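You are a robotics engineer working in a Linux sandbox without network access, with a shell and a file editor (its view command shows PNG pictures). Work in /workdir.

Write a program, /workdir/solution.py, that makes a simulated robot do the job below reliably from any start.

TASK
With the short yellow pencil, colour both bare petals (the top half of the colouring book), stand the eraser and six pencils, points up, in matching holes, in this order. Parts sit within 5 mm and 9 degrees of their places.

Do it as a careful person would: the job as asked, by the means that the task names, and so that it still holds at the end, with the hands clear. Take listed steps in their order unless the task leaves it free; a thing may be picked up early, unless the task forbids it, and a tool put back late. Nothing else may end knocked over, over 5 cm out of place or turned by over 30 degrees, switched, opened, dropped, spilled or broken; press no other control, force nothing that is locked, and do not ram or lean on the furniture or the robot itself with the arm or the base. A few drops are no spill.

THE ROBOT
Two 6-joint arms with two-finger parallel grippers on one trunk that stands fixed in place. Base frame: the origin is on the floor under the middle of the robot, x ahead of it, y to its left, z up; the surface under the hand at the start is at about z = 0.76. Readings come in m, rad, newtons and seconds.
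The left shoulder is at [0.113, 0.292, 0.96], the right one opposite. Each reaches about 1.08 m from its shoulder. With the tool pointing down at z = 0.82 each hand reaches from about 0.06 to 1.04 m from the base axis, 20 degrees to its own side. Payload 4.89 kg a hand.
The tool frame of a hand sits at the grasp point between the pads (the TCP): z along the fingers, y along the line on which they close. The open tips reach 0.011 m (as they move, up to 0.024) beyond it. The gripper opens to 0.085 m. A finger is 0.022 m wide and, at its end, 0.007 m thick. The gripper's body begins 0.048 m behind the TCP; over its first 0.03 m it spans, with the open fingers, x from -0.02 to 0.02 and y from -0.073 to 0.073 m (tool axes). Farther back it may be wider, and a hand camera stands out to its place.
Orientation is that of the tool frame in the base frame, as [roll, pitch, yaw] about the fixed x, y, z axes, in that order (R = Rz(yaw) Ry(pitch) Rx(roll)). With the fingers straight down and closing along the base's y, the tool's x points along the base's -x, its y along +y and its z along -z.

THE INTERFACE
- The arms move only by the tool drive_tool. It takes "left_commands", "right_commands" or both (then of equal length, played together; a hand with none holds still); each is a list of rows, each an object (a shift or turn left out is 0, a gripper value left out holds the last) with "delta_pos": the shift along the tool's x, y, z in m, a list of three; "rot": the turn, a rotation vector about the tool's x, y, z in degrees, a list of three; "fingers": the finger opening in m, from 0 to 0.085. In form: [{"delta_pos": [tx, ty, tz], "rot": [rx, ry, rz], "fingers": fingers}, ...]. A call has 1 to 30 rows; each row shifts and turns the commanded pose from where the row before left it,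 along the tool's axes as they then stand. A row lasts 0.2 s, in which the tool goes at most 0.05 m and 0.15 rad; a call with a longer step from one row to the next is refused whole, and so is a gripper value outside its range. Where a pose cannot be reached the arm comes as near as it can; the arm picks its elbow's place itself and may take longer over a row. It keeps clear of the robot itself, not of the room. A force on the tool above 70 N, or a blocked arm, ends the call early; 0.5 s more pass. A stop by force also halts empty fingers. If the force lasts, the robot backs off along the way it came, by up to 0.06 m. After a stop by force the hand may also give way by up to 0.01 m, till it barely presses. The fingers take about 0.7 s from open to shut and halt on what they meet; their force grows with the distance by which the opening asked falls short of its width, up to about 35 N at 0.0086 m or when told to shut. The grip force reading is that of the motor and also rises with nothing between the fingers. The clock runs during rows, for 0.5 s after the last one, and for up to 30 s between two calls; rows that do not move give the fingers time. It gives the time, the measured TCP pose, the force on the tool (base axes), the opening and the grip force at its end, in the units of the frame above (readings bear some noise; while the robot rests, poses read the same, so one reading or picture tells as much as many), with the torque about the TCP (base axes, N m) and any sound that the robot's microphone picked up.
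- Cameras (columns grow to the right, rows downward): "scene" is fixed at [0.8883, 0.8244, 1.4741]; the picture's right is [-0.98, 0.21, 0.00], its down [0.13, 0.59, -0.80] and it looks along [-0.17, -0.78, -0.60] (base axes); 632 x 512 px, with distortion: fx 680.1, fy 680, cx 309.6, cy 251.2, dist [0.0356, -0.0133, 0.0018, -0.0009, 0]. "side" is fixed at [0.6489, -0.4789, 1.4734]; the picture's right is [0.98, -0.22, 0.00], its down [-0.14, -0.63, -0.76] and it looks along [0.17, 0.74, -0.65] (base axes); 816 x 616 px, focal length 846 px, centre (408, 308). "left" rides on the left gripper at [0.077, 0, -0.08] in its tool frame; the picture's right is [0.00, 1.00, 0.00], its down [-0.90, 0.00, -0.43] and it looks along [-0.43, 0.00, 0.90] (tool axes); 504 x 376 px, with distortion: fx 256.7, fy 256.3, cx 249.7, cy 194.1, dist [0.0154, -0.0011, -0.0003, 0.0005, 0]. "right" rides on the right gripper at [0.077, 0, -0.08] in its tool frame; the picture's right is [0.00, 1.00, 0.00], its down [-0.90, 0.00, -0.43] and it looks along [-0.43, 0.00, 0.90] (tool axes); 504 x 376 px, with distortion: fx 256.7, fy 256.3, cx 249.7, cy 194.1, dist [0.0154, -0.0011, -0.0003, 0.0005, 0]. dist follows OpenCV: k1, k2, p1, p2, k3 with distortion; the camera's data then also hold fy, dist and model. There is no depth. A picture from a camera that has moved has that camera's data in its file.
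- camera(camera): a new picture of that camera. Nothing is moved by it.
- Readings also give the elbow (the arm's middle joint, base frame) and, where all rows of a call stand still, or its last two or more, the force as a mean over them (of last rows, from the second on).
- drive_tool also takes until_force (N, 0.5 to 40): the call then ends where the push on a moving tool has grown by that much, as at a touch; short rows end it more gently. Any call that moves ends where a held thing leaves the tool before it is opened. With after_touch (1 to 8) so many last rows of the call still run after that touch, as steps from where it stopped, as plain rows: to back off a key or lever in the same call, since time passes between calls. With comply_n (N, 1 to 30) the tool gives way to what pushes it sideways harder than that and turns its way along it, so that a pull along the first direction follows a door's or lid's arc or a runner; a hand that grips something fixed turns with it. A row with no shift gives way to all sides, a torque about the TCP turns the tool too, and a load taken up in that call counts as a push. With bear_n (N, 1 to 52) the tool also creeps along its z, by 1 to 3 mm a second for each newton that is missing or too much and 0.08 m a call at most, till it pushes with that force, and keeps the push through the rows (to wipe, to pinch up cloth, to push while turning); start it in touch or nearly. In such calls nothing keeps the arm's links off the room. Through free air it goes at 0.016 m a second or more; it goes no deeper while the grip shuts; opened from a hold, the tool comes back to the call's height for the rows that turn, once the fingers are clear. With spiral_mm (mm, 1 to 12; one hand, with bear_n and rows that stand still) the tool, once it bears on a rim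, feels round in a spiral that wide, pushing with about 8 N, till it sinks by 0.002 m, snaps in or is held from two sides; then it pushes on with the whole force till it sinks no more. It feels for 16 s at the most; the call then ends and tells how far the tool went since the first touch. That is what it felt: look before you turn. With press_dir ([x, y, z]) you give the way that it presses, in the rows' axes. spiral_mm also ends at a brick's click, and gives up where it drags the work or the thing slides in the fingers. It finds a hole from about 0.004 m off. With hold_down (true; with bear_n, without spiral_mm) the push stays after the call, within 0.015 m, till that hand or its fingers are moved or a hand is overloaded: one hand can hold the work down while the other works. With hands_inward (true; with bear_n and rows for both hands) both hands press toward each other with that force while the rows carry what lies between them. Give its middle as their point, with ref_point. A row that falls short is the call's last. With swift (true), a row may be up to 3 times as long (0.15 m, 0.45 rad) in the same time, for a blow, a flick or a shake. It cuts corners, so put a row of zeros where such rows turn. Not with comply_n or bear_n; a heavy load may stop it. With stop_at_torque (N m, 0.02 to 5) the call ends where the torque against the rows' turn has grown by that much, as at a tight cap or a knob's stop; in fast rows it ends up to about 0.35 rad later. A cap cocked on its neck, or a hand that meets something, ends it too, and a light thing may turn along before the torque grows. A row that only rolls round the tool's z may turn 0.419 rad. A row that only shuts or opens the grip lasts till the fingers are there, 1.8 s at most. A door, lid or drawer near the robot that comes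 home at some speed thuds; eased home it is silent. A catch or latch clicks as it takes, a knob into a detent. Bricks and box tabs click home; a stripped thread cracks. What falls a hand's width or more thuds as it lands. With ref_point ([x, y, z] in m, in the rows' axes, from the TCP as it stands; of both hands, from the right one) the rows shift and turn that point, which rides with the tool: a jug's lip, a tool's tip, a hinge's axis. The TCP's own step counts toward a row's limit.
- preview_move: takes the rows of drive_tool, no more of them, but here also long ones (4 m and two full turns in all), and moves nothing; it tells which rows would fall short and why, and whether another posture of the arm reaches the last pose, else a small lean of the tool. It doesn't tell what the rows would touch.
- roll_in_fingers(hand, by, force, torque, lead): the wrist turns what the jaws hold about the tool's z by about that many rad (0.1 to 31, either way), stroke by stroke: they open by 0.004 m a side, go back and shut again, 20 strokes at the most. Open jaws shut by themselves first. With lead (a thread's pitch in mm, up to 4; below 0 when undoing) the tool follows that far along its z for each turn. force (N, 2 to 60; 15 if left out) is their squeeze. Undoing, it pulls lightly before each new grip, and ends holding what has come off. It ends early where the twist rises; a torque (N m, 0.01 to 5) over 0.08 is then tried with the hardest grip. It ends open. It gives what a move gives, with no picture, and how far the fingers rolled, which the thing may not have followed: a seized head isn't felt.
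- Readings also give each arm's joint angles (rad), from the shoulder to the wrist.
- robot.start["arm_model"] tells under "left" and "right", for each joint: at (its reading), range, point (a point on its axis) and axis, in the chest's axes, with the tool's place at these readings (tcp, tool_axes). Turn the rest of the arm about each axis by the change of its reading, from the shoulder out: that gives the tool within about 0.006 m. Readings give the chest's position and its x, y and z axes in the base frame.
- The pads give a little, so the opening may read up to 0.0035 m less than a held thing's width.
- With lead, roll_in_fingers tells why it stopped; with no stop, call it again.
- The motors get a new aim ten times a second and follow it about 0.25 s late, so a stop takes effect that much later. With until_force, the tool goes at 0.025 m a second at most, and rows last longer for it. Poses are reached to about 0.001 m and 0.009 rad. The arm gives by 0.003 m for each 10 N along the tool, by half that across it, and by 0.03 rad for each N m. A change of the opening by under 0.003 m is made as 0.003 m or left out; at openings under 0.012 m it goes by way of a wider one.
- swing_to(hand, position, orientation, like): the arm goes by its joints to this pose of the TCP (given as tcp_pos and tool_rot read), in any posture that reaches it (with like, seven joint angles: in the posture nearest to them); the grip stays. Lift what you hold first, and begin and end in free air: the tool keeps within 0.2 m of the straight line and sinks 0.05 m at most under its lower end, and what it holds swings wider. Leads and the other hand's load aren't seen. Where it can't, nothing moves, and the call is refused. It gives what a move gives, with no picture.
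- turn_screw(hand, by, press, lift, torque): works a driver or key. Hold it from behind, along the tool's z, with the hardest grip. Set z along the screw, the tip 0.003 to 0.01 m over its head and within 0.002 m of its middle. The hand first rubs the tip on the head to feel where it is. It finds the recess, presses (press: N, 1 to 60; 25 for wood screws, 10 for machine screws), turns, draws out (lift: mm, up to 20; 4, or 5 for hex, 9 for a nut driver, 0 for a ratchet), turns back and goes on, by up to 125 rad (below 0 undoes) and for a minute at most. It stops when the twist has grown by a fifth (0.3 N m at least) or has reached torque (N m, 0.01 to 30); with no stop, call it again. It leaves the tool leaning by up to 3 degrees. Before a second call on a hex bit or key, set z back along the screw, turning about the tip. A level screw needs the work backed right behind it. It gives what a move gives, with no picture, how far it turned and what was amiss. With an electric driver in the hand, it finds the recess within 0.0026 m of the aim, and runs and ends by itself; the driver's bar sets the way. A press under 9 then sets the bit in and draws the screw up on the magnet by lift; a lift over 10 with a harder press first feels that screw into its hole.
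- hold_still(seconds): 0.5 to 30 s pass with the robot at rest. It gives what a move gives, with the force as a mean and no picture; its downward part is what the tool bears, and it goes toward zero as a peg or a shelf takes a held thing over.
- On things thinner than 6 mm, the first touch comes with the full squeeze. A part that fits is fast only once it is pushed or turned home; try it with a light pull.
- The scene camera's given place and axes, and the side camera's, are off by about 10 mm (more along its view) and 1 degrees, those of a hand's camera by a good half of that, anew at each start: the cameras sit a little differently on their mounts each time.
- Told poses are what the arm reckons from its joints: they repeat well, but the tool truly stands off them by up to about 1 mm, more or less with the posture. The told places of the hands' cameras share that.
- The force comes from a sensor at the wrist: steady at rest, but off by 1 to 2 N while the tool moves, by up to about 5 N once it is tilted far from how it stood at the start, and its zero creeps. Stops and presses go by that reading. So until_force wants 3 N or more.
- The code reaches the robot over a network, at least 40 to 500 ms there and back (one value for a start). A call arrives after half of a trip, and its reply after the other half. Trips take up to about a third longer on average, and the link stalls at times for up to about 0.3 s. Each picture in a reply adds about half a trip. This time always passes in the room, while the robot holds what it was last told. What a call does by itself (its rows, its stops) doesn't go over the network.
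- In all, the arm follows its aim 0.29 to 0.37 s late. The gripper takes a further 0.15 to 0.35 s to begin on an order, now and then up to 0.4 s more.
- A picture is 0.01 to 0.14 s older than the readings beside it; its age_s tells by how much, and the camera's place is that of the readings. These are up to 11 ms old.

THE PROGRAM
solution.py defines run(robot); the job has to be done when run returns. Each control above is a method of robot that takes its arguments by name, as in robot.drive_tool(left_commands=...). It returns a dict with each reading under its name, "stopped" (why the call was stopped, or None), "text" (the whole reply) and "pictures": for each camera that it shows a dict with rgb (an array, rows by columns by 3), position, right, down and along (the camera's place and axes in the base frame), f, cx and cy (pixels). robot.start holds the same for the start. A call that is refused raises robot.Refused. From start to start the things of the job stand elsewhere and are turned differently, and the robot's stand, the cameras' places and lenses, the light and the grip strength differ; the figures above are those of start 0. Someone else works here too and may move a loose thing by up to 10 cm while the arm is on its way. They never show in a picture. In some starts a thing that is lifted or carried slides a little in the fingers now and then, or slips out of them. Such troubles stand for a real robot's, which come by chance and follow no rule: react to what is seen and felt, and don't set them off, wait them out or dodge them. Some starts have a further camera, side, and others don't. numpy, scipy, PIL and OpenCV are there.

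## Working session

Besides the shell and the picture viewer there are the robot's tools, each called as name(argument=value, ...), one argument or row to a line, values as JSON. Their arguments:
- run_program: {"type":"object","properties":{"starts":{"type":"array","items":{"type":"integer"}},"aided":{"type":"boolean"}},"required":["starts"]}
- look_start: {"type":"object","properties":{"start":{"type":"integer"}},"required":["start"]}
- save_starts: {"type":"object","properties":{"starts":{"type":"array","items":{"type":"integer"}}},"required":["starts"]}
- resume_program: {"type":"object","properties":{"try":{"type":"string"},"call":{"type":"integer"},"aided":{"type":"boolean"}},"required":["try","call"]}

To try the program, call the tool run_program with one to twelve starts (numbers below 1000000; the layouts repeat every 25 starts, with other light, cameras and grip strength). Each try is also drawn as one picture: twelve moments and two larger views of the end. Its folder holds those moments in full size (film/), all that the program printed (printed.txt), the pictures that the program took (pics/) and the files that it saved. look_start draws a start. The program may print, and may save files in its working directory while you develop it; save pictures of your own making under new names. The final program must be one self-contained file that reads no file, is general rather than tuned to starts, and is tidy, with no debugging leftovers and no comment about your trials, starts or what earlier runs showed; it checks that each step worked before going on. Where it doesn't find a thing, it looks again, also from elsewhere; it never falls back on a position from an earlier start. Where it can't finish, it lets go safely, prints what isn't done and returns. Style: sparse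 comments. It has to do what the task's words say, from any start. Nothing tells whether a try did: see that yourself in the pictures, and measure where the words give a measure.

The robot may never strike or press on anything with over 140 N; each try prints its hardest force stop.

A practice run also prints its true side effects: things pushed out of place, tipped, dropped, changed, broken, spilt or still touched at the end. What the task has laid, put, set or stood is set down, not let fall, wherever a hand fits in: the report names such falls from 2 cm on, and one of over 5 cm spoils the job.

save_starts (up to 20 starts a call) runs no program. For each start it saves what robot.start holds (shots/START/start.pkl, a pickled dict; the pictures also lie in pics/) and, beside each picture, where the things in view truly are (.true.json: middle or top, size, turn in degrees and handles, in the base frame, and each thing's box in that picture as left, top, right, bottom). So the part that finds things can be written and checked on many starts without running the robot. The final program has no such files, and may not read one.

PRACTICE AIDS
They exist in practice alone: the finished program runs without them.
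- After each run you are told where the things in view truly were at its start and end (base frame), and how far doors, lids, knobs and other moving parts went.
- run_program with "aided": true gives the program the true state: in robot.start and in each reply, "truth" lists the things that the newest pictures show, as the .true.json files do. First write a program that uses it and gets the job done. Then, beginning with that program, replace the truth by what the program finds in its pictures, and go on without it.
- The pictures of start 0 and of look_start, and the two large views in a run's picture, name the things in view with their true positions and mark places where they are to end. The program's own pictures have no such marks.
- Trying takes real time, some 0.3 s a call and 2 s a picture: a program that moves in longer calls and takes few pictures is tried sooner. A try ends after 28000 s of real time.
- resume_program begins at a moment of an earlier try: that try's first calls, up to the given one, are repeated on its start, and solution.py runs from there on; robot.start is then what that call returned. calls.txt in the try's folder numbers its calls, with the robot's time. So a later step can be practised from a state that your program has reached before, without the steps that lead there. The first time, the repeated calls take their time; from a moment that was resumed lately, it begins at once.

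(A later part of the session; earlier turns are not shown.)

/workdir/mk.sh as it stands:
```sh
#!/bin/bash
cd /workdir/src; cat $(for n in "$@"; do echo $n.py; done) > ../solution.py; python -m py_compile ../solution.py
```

View /workdir/v/a.png

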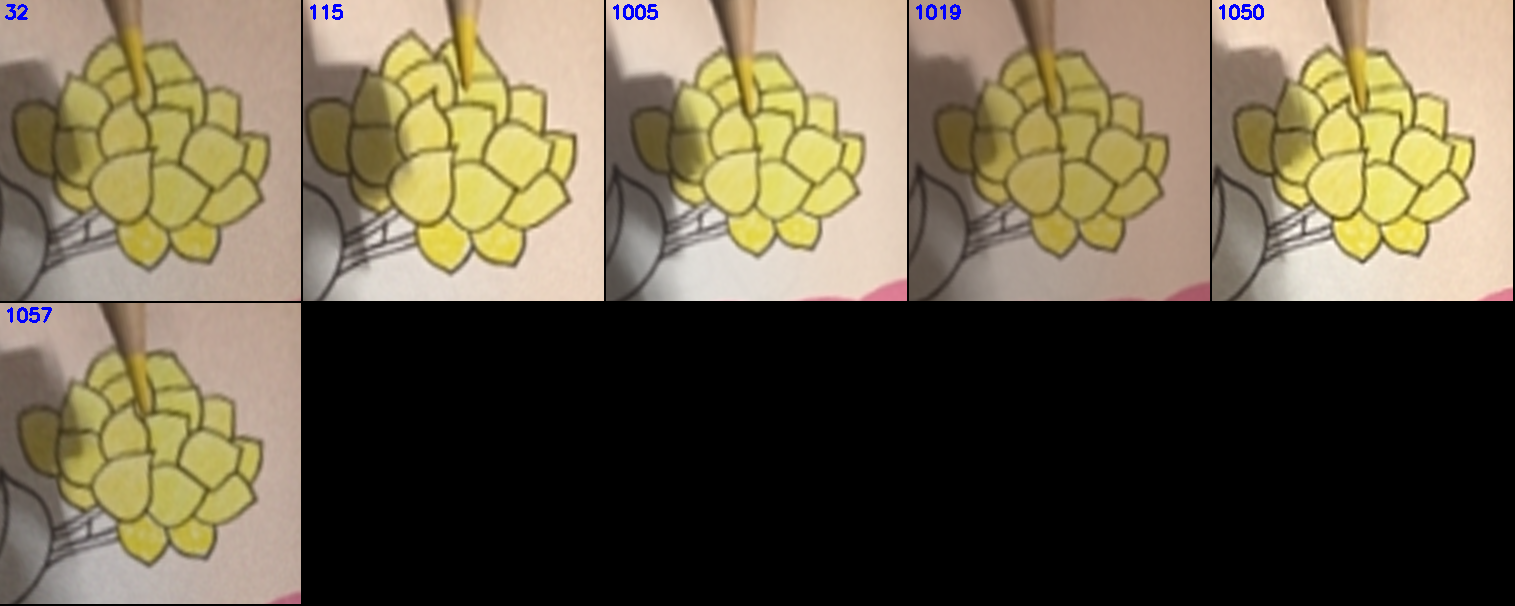

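```bash
cd /workdir && cat mkd.sh && ./mkd.sh && wc -l solution.py && awk 'length>120' solution.py | head; python -m py_compile solution.py; python -m pyflakes solution.py 2>&1 | head; grep -n "open(\|pickle\|imwrite\|truth\|debug\|trace" solution.py | head
```

```text
#!/bin/bash
cd /workdir; ./mk.sh a_head b_view c_arm e_find f_holder g_desk d_petal h_colour i_job "$@"
1702 solution.py
python3.13: No module named pyflakes
```

```bash
cd /workdir && sed -n 1,520p solution.py
```

```text
"""Colour the two bare petals, then stand the eraser and the six pencils in the holder."""
import re
from collections import namedtuple
from functools import cache
from itertools import product

import cv2
import numpy as np
from scipy import ndimage
from scipy.optimize import least_squares, linear_sum_assignment
from scipy.spatial.transform import Rotation

UP = np.array([0.0, 0.0, 1.0])
HANDS = ("left", "right")
TABLE = 0.76


class Trouble(Exception):
    """A step did not work out."""


class Blocked(Trouble):
    """The hand has met something on its way."""

    def __init__(self, place):
        super().__init__("something is in the way")
        self.place = place


class Slipped(Trouble):
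    """A thing is gone from the fingers."""

    def __init__(self, kind, place):
        super().__init__(f"the {kind.name} slipped from the fingers")
        self.kind, self.place = kind, place


def unit(v):
    v = np.asarray(v, float)
    return v / np.maximum(np.linalg.norm(v, axis=-1, keepdims=True), 1e-12)


def ramp(values, low, high):
    return np.clip((values - low) / (high - low), 0, 1)


def turn(vector):
    return Rotation.from_rotvec(vector).as_matrix()


def heading(angle):
    return np.array([np.cos(angle), np.sin(angle), 0.0])


def bearing(v):
    return np.arctan2(v[1], v[0])


def wrap(angle):
    return (angle + np.pi) % (2 * np.pi) - np.pi


def attitude(yaw, tilt=0.0, roll=0.0):
    """Tool axes: the fingers lean from straight down by tilt towards yaw, the camera trails."""
    return turn(UP * yaw) @ turn([0, -tilt, 0]) @ np.diag([-1.0, 1.0, -1.0]) @ turn(UP * roll)


def tool_pose(reading, hand):
    axes = Rotation.from_euler("xyz", reading[hand + "_tool_rot"]).as_matrix()
    return np.array(reading[hand + "_tcp_pos"], float), axes


def finger_reach(opening):
    """How far the finger tips stand beyond the TCP."""
    return float(np.interp(opening, [0, 0.02, 0.04, 0.06, 0.085], [0.0245, 0.0243, 0.0228, 0.0193, 0.011]))


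def lattice(low, high, pitch=1.0):
    """Points that fill a box."""
    spans = [np.linspace(a, b, min(2 + int((b - a) / pitch), 12)) for a, b in zip(low, high)]
    return np.stack(np.meshgrid(*spans), -1).reshape(-1, 3)


def finger_parts(opening, pitch=1.0):
    """Point sets in the tool frame whose hulls cover both fingers and their links."""
    half, tip = opening / 2, finger_reach(opening)
    knuckle = lattice([-0.016, half, tip - 0.05], [0.016, half + 0.028, tip - 0.045], pitch)
    root = knuckle * [1.25, 0.07 / (half + 0.028), 0] + [0, 0, -0.055]
    parts = [lattice([-0.011, half, tip - 0.04], [0.011, half + 0.007, tip], pitch),
             lattice([-0.008, half, tip - 0.04], [0.008, half + 0.014, tip - 0.003], pitch),
             lattice([-0.015, half, tip - 0.055], [0.015, half + 0.028, tip - 0.04], pitch),
             np.vstack([knuckle + t * (root - knuckle) for t in np.linspace(0, 1, 4)])]
    return [part * [1, side, 1] for part in parts for side in (1, -1)]


# ---------------------------------------------------------------- cameras

def camera_axes(picture):
    axes = np.array([picture["right"], picture["down"], picture["along"]], float).T
    return Rotation.from_matrix(axes).as_matrix()


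class Mount:
    """Where a hand's camera sits in the tool frame: as told, and as measured."""

    def __init__(self, start, hand):
        place, axes = tool_pose(start, hand)
        picture = start["pictures"][hand]
        self.told_place = axes.T @ (np.asarray(picture["position"]) - place)
        self.told_axes = axes.T @ camera_axes(picture)
        self.error = np.zeros(6)
        self.measured = False
        self.gain, self.glare = np.ones(3, np.float32), 0.0

    def pose(self):
        return self.told_place + self.error[:3], turn(self.error[3:]) @ self.told_axes

    def balance(self, views):
        """Set the colour gains so that the desk, which fills most of the pictures, comes out grey."""
        pixels = np.concatenate([view.rgb[view.free > 0][::17] for view in views])
        levels, clipped = np.log(pixels + 4.0), pixels.max(1) > 250
        tints = levels - levels.mean(1, keepdims=True)
        desk, tints = np.median(tints, 0), tints[~clipped]
        for _ in range(4):
            off = np.linalg.norm(tints - desk, axis=1)
            desk = np.median(tints[off <= np.percentile(off, 60 - 45 * clipped.mean())], 0)
        self.gain = np.float32(150 * np.exp(-desk - np.median(levels.mean(1))))
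        self.glare = 0.3 * float(clipped.mean())

    def restore(self, colours):
        """Give over-exposed colours back some of their strongest channel, which keeps their hue."""
        red, blue = ramp(colours[..., 0], 235, 252), ramp(colours[..., 2], 235, 252)
        boost = self.glare * ramp(np.ptp(colours, axis=-1, keepdims=True), 15, 60)
        return colours * (1 + boost * np.stack([red, 0 * red, blue * (1 - red)], -1))


class View:
    """A picture from a hand's camera, with the tool's pose at that moment."""

    def __init__(self, picture, mount, opening):
        self.rgb = np.asarray(picture["rgb"])
        self.mount, self.opening = mount, opening
        self.focal = np.array([picture["f"], picture.get("fy", picture["f"])], float)
        self.centre = np.array([picture["cx"], picture["cy"]], float)
        self.dist = np.asarray(picture.get("dist", np.zeros(5)), float)
        self.tool_axes = camera_axes(picture) @ mount.told_axes.T
        self.tool_place = np.asarray(picture["position"]) - self.tool_axes @ mount.told_place
        self.free = cv2.erode(self.unhidden(), disc(4 if mount.measured else 15))

    def pose(self):
        place, axes = self.mount.pose()
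        return self.tool_place + self.tool_axes @ place, self.tool_axes @ axes

    def from_tool(self, points):
        return self.tool_place + np.asarray(points) @ self.tool_axes.T

    def project(self, points):
        place, axes = self.pose()
        q = (np.asarray(points, float) - place) @ axes
        depth = np.maximum(q[..., 2], 1e-3)
        x, y = np.clip(q[..., 0] / depth, -2, 2), np.clip(q[..., 1] / depth, -2, 2)
        k1, k2, p1, p2, k3 = self.dist
        r = x * x + y * y
        gain = 1 + r * (k1 + r * (k2 + r * k3))
        u = x * gain + 2 * p1 * x * y + p2 * (r + 2 * x * x)
        v = y * gain + p1 * (r + 2 * y * y) + 2 * p2 * x * y
        return np.stack([u, v], -1) * self.focal + self.centre

    def sight(self, pixels):
        """Lines of sight in the camera's own axes."""
        pixels = np.asarray(pixels, float)
        flat = ((pixels - self.centre) / self.focal).reshape(-1, 1, 2)
        flat = cv2.undistortPoints(flat, np.eye(3), self.dist).reshape(pixels.shape)
        return unit(np.concatenate([flat, np.ones(pixels.shape[:-1] + (1,))], -1))

    def unhidden(self):
        """Mask of the pixels that the gripper leaves free."""
        mask = np.full(self.rgb.shape[:2], 255, np.uint8)
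        for part in finger_parts(self.opening) + [lattice([-0.02, -0.073, -0.07], [0.02, 0.073, -0.055])]:
            cv2.fillConvexPoly(mask, cv2.convexHull(np.int32(self.project(self.from_tool(part)))), 0)
        return mask

    def sample(self, points, smooth=0.0, restore=True):
        """Colours at a grid of points in space, and which of them are in sight."""
        pixels = self.project(points).astype(np.float32)
        image = blur(self.rgb, smooth) if smooth else self.rgb.astype(np.float32)
        colours = np.maximum(cv2.remap(image, pixels, None, cv2.INTER_CUBIC, borderMode=cv2.BORDER_REPLICATE), 0)
        colours = self.mount.restore(colours) if restore else colours
        return colours * self.mount.gain, cv2.remap(self.free, pixels, None, cv2.INTER_NEAREST) > 0


class Chart:
    """A level grid of points: rows run along its direction, columns to the left of it."""

    def __init__(self, middle, size, step, yaw=0.0):
        self.step = step
        self.shape = tuple(int(round(s / step)) + 1 for s in size)
        self.axes = np.array([heading(yaw), heading(yaw + np.pi / 2)])
        self.origin = np.asarray(middle, float) - (np.array(self.shape) - 1) * step / 2 @ self.axes
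        self.points = self.place(np.moveaxis(np.indices(self.shape), 0, -1))

    def shift(self, offset):
        self.origin, self.points = self.origin + offset, self.points + offset

    def place(self, cells):
        return self.origin + np.asarray(cells, float) * self.step @ self.axes

    def cell(self, points):
        return (np.asarray(points) - self.origin) @ self.axes.T / self.step

    def read(self, image, points):
        """The image's values under the points."""
        cells = np.moveaxis(self.cell(np.atleast_2d(points)), -1, 0)
        return ndimage.map_coordinates(np.float32(image), cells, order=1, mode="nearest")


def blur(image, sigma):
    return cv2.GaussianBlur(np.asarray(image, np.float32), (0, 0), sigma)


def disc(radius):
    size = 2 * int(round(radius)) + 1
    return cv2.getStructuringElement(cv2.MORPH_ELLIPSE, (size, size))


def depth_inside(mask):
    return cv2.distanceTransform(np.pad(mask.astype(np.uint8), 1), cv2.DIST_L2, 5)[1:-1, 1:-1]


def intersect(places, rays, weights):
    """Nearest points to bundles of lines: places (v, 3), rays (v, n, 3), weights (v, n)."""
    across = (np.eye(3) - rays[..., None] * rays[..., None, :]) * weights[..., None, None]
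    sums = np.einsum("vnij,vj->ni", across, places)
    return np.linalg.solve(across.sum(0) + 1e-9 * np.eye(3), sums[..., None])[..., 0]


def peak_offset(before, top, after):
    bend = before - 2 * top + after
    return 0.5 * (before - after) / bend if bend < 0 else 0.0


def track_texture(views, chart, reach):
    """Pixels (view, point, 2) of the same printed details in all views; nan where not found."""
    half, maps = 12, []
    for view in views:
        colours, seen = view.sample(chart.points)
        grey = np.log(np.maximum(colours[..., 1], 0) + 8)
        seen = cv2.erode(seen.astype(np.uint8), np.ones((2 * half + 1,) * 2, np.uint8), borderValue=0)
        maps.append((blur(grey, 1.2) - blur(grey, 5), seen))
    detail, seen = maps[0]
    corners = cv2.goodFeaturesToTrack(detail, 160, 0.02, 10, mask=seen, blockSize=11)
    if corners is None:
        raise Trouble("nothing to measure the camera by")
    cells = corners[:, 0, ::-1].astype(int)
    pixels = np.full((len(views), len(cells), 2), np.nan)
    for j, (row, col) in enumerate(cells):
        patch = detail[row - half:row + half + 1, col - half:col + half + 1]
        pixels[0, j] = views[0].project(chart.place([row, col]))
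        top, left = max(row - half - reach, 0), max(col - half - reach, 0)
        for i, (other, other_seen) in enumerate(maps[1:], 1):
            window = other[top:row + half + reach + 1, left:col + half + reach + 1]
            score = cv2.matchTemplate(window, patch, cv2.TM_CCOEFF_NORMED)
            r, c = np.unravel_index(score.argmax(), score.shape)
            inside = 0 < r < score.shape[0] - 1 and 0 < c < score.shape[1] - 1
            if inside and score[r, c] > 0.8 and other_seen[top + half + r, left + half + c]:
                fine = [r + peak_offset(*score[r - 1:r + 2, c]), c + peak_offset(*score[r, c - 1:c + 2])]
                pixels[i, j] = views[i].project(chart.place(np.add(fine, [top + half, left + half])))
    return pixels[:, np.isfinite(pixels[..., 0]).sum(0) >= 3]


def measure_mount(views, middle):
    """Fit the camera's place on the hand so that all views agree on the details round middle."""
    mount = views[0].mount
    chart = Chart(middle, (0.3, 0.36), 0.001)
    for reach, scale in ((24, 1.5), (7, 0.4)):
        pixels = track_texture(views, chart, reach)
        found = np.isfinite(pixels[..., 0])
        if pixels.shape[1] < 15:
            raise Trouble("too few details to measure the camera by")
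        sights = np.array([v.sight(np.nan_to_num(p)) for v, p in zip(views, pixels)])
        weights = found.astype(float)

        def misses(error):
            mount.error = error
            poses = [v.pose() for v in views]
            places = np.array([p for p, _ in poses])
            rays = np.array([s @ axes.T for s, (_, axes) in zip(sights, poses)])
            points = intersect(places, rays, weights)
            return np.cross(unit(points - places[:, None]), rays) * views[0].focal[0], points

        def residuals(error):
            return np.r_[(misses(error)[0] * np.sqrt(weights)[..., None])[found].ravel(), error / 0.02]

        for _ in range(4):
            error = least_squares(residuals, mount.error, x_scale=0.01).x
            miss, points = misses(error)
            miss = np.linalg.norm(miss, axis=-1)
            weights = found / (1 + (miss / scale) ** 2) ** 2 + 1e-6 * found
    mount.measured = True
    return float(np.median(miss[found])), points[(weights > 0.3).sum(0) >= 3]


# ---------------------------------------------------------------- arms

UPPER_ARM, FOREARM, WRIST_OFFSET, WRIST_LINK, HAND_LENGTH = 0.425, 0.392, 0.1334, 0.1, 0.242
WIDE = 0.085
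CRUISE = TABLE + 0.14


def lean_and_spin(axes):
    """Split tool axes into a turn about a level axis and a yaw."""
    sine = np.cross(-UP, axes[:, 2])
    lean = unit(sine) * np.arctan2(np.linalg.norm(sine), -axes[2, 2])
    return lean, bearing(-(turn(-lean) @ axes)[:, 0])


def angle_between(axes, other):
    return float(np.linalg.norm(Rotation.from_matrix(axes.T @ other).as_rotvec()))


class Arm:
    """One arm with its gripper and camera; keeps track of the pose that it was told."""

    def __init__(self, robot, hand):
        self.robot, self.hand, self.reading = robot, hand, robot.start
        model = robot.start["arm_model"][hand]
        self.side = 1 if hand == "left" else -1
        self.base = np.add(robot.start["chest position"], model["point"][0])
        self.limits = np.delete(model["range"], 2, 0)
        self.mount = Mount(robot.start, hand)
        self.place, self.axes = self.pose()
        self.load = self.page = None

    def pose(self):
        return tool_pose(self.reading, self.hand)

    def width(self):
        return self.reading[self.hand + "_width"]

    def force(self):
        return np.array(self.reading[self.hand + "_contact_force"], float)

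    def joints(self, place, axes):
        """Joint angles for a pose, elbow up; None where the arm is too short."""
        wrist = place - HAND_LENGTH * axes[:, 2] - self.base
        swing = bearing(wrist) + self.side * np.arcsin(min(WRIST_OFFSET / np.hypot(*wrist[:2]), 1))
        ahead, across = heading(swing), heading(swing + np.pi / 2)
        link = unit(np.cross(axes[:, 2], across))
        out, up = (wrist - WRIST_LINK * link) @ ahead, wrist[2] - WRIST_LINK * link[2]
        cosine = (out ** 2 + up ** 2 - UPPER_ARM ** 2 - FOREARM ** 2) / (2 * UPPER_ARM * FOREARM)
        if abs(cosine) > 1:
            return None
        elbow = np.arccos(cosine)
        shoulder = np.arctan2(out, up) - np.arctan2(FOREARM * np.sin(elbow), UPPER_ARM + FOREARM * cosine)
        pitch = shoulder + elbow - np.arctan2(-link[2], link @ ahead)
        bend = np.arccos(-self.side * axes[:, 2] @ across)
        roll = np.arctan2(-axes[:, 1] @ link, -axes[:, 0] @ link)
        return np.array([-self.side * swing, shoulder, elbow, pitch, bend, self.side * roll])

    def reaches(self, place, axes, slack=1.0):
        """Whether the pose lies well inside the joints' ranges."""
        joints = self.joints(place, axes)
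        low = self.limits[:, 0] + slack * np.array([0.1, 0.1, 0.25, 0.1, 0.1, 0.08])
        high = self.limits[:, 1] - slack * np.array([0.1, 0.1, 0.15, 0.1, 0.1, 0.08])
        return joints is not None and bool(np.all((joints > low) & (joints < high)))

    def gets_down_to(self, place, axes, slack=1.0):
        return self.reaches(place, axes, slack) and self.reaches(np.r_[place[:2], CRUISE], axes, slack)

    def way(self, start, goal, step=0.045):
        """Poses along a straight line, turning the way round that the last joint allows."""
        ends = [self.joints(*start), self.joints(*goal)]
        if ends[0] is None or ends[1] is None:
            raise Trouble("out of reach")
        (lean0, spin0), (lean1, spin1) = lean_and_spin(start[1]), lean_and_spin(goal[1])
        rough = self.side * (ends[1] - ends[0]) @ [-1, 0, 0, 0, 0, 1]
        spin = rough + wrap(spin1 - spin0 - rough)
        count = max(np.linalg.norm(goal[0] - start[0]) / step, (np.linalg.norm(lean1 - lean0) + abs(spin)) / 0.145)
        count = max(int(np.ceil(count - 1e-6)), 1)
        return [(start[0] + t * (goal[0] - start[0]), turn(lean0 + t * (lean1 - lean0)) @ attitude(spin0 + t * spin))
                for t in np.arange(1, count + 1) / count]

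    def send(self, rows, **options):
        self.reading = self.robot.drive_tool(**{self.hand + "_commands": rows}, **options)
        stopped = self.reading["stopped"] or ""
        if "now the measured" in stopped:
            self.place, self.axes = self.pose()
        if self.load and ("left the tool" in stopped or self.width() < 0.0045):
            kind, self.load = self.load.kind, None
            self.place, self.axes = self.pose()
            raise Slipped(kind, self.place)
        return stopped

    def follow(self, poses, opening=None):
        """Drive through the poses."""
        for first in range(0, len(poses), 30):
            rows = []
            for place, axes in poses[first:first + 30]:
                rows.append({"delta_pos": (self.axes.T @ (place - self.place)).tolist(),
                             "rot": Rotation.from_matrix(self.axes.T @ axes).as_rotvec(degrees=True).tolist()})
                self.place, self.axes = place, axes
            if opening and not self.load:
                rows[0]["fingers"] = float(opening)
            stopped = self.send(rows)
            place, axes = self.pose()
            if stopped or np.linalg.norm(place - self.place) > 0.006 or angle_between(axes, self.axes) > 0.04:
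                self.place, self.axes = place, axes
                raise Blocked(place) if "force" in stopped else Trouble(stopped or "the arm fell short")
            self.place = place + np.clip(self.place - place, -0.0013, 0.0013)
            drift = Rotation.from_matrix(self.axes @ axes.T).as_rotvec()
            self.axes = turn(np.clip(drift, -0.005, 0.005)) @ axes

    def move(self, *goals, opening=None, step=0.045):
        """Go in straight lines through the goals, each a place and axes."""
        poses = [(self.place, self.axes)]
        for place, axes in goals:
            poses += self.way(poses[-1], (np.asarray(place, float), axes), step)
        self.follow(poses[1:], opening)

    def shift(self, offset, step=0.045):
        self.move((self.place + offset, self.axes), step=step)

    def clear_height(self, axes):
        """The TCP's height at which the hand and its load pass over the things on the desk."""
        return CRUISE + (max(-(axes @ self.load.butt)[2] - 0.025, 0) if self.load else 0)

    def rise(self):
        height = self.clear_height(self.axes)
        if self.place[2] < height - 0.005:
            self.move((np.r_[self.place[:2], height], self.axes))

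    def travel(self, place, axes, opening=None):
        """Rise, cross over and feel down to the pose."""
        self.rise()
        drop = self.clear_height(axes) - place[2]
        self.move((place + UP * drop * (drop > 0.011), axes), opening=opening)
        if drop > 0.011 and self.lower(drop, force=7, step=0.005):
            raise Blocked(self.place)

    def park(self):
        self.travel(np.array([0.43, self.side * 0.53, 1.0]), attitude(0))

    def feel(self, offset, force, step):
        """Go straight on till something is touched, and rest lightly against it; False if nothing was."""
        count, line = max(int(np.ceil(np.linalg.norm(offset) / step - 1e-6)), 1), unit(offset)
        for first in range(0, count, 30):
            rows = [self.row(offset / count)] * min(count - first, 30)
            self.place = self.place + offset * len(rows) / count
            stopped = self.send(rows, until_force=force)
            touch = re.search(r"row (\d+).*on the row's line", stopped)
            lag = (self.place - self.pose()[0]) @ line
            if stopped and not touch:
                raise Trouble(stopped)
            if touch or lag > 0.003:
                # only a stop within the rows takes the push back by itself
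                if not touch or int(touch[1]) > len(rows):
                    self.send([self.row(-line * min(lag, 0.04))])
                self.place = self.place - line * lag
                return True
        return False

    def lower(self, distance, force=3.5, step=0.0015):
        return self.feel(-UP * distance, force, step)

    def row(self, offset):
        return {"delta_pos": (self.axes.T @ offset).tolist()}

    def bear_down(self, force, slide=(0, 0, 0)):
        """Press straight down, slide along if asked, and keep pressing."""
        rows = [self.row(np.divide(slide, 8))] * 8
        self.send(rows, bear_n=force, hold_down=True, press_dir=(self.axes.T @ -UP).tolist())
        self.place, self.axes = self.pose()

    def ease_off(self):
        for _ in range(2):
            self.send([self.row(UP * 0.01)] * 2)
        self.place, self.axes = self.pose()

    def grip(self, opening):
        self.send([{"fingers": float(opening)}])
        return self.width()

    def release(self, opening):
        self.load = None
        self.grip(opening)

    def carried(self, point):
        """Where a point of the tool frame is now."""
        place, axes = self.pose()
        return place + axes @ point

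    def look(self):
        picture = self.robot.camera(camera=self.hand)["pictures"][self.hand]
        return View(picture, self.mount, self.width())

    def outward(self, point):
        return bearing(np.asarray(point) - self.base)

    def look_at(self, target, distance, yaw=0.0, tilt=0.0, roll=0.0):
        """Take a picture of a point, leaning further out where the reach needs it."""
        eye, camera = self.mount.pose()
        for extra in np.arange(0, 0.7, 0.07):
            axes = attitude(yaw, tilt + extra, roll)
            place = target - axes @ (eye + camera[:, 2] * distance)
            place[2] = max(place[2], CRUISE - 0.01)
            if self.reaches(place, axes):
                self.travel(place, axes, WIDE)
                return self.look()
        return None


# ---------------------------------------------------------------- pencils and eraser

# head is the length of the point or the white end; face is the height at which the outline is sought
Kind = namedtuple("Kind", "name tint length width thickness head face")
Sighting = namedtuple("Sighting", "place yaw score", defaults=[1.0])

ERASER = Kind("eraser", "sleeve", 0.062, 0.023, 0.012, 0.02, 0.012)
ON_EDGE = ERASER._replace(width=ERASER.thickness, thickness=ERASER.width, face=ERASER.width)
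PENCILS = [Kind(tint + " pencil", tint, 0.076 if tint == "orange" else 0.088, 0.008, 0.007, 0.016, 0.0035)
```

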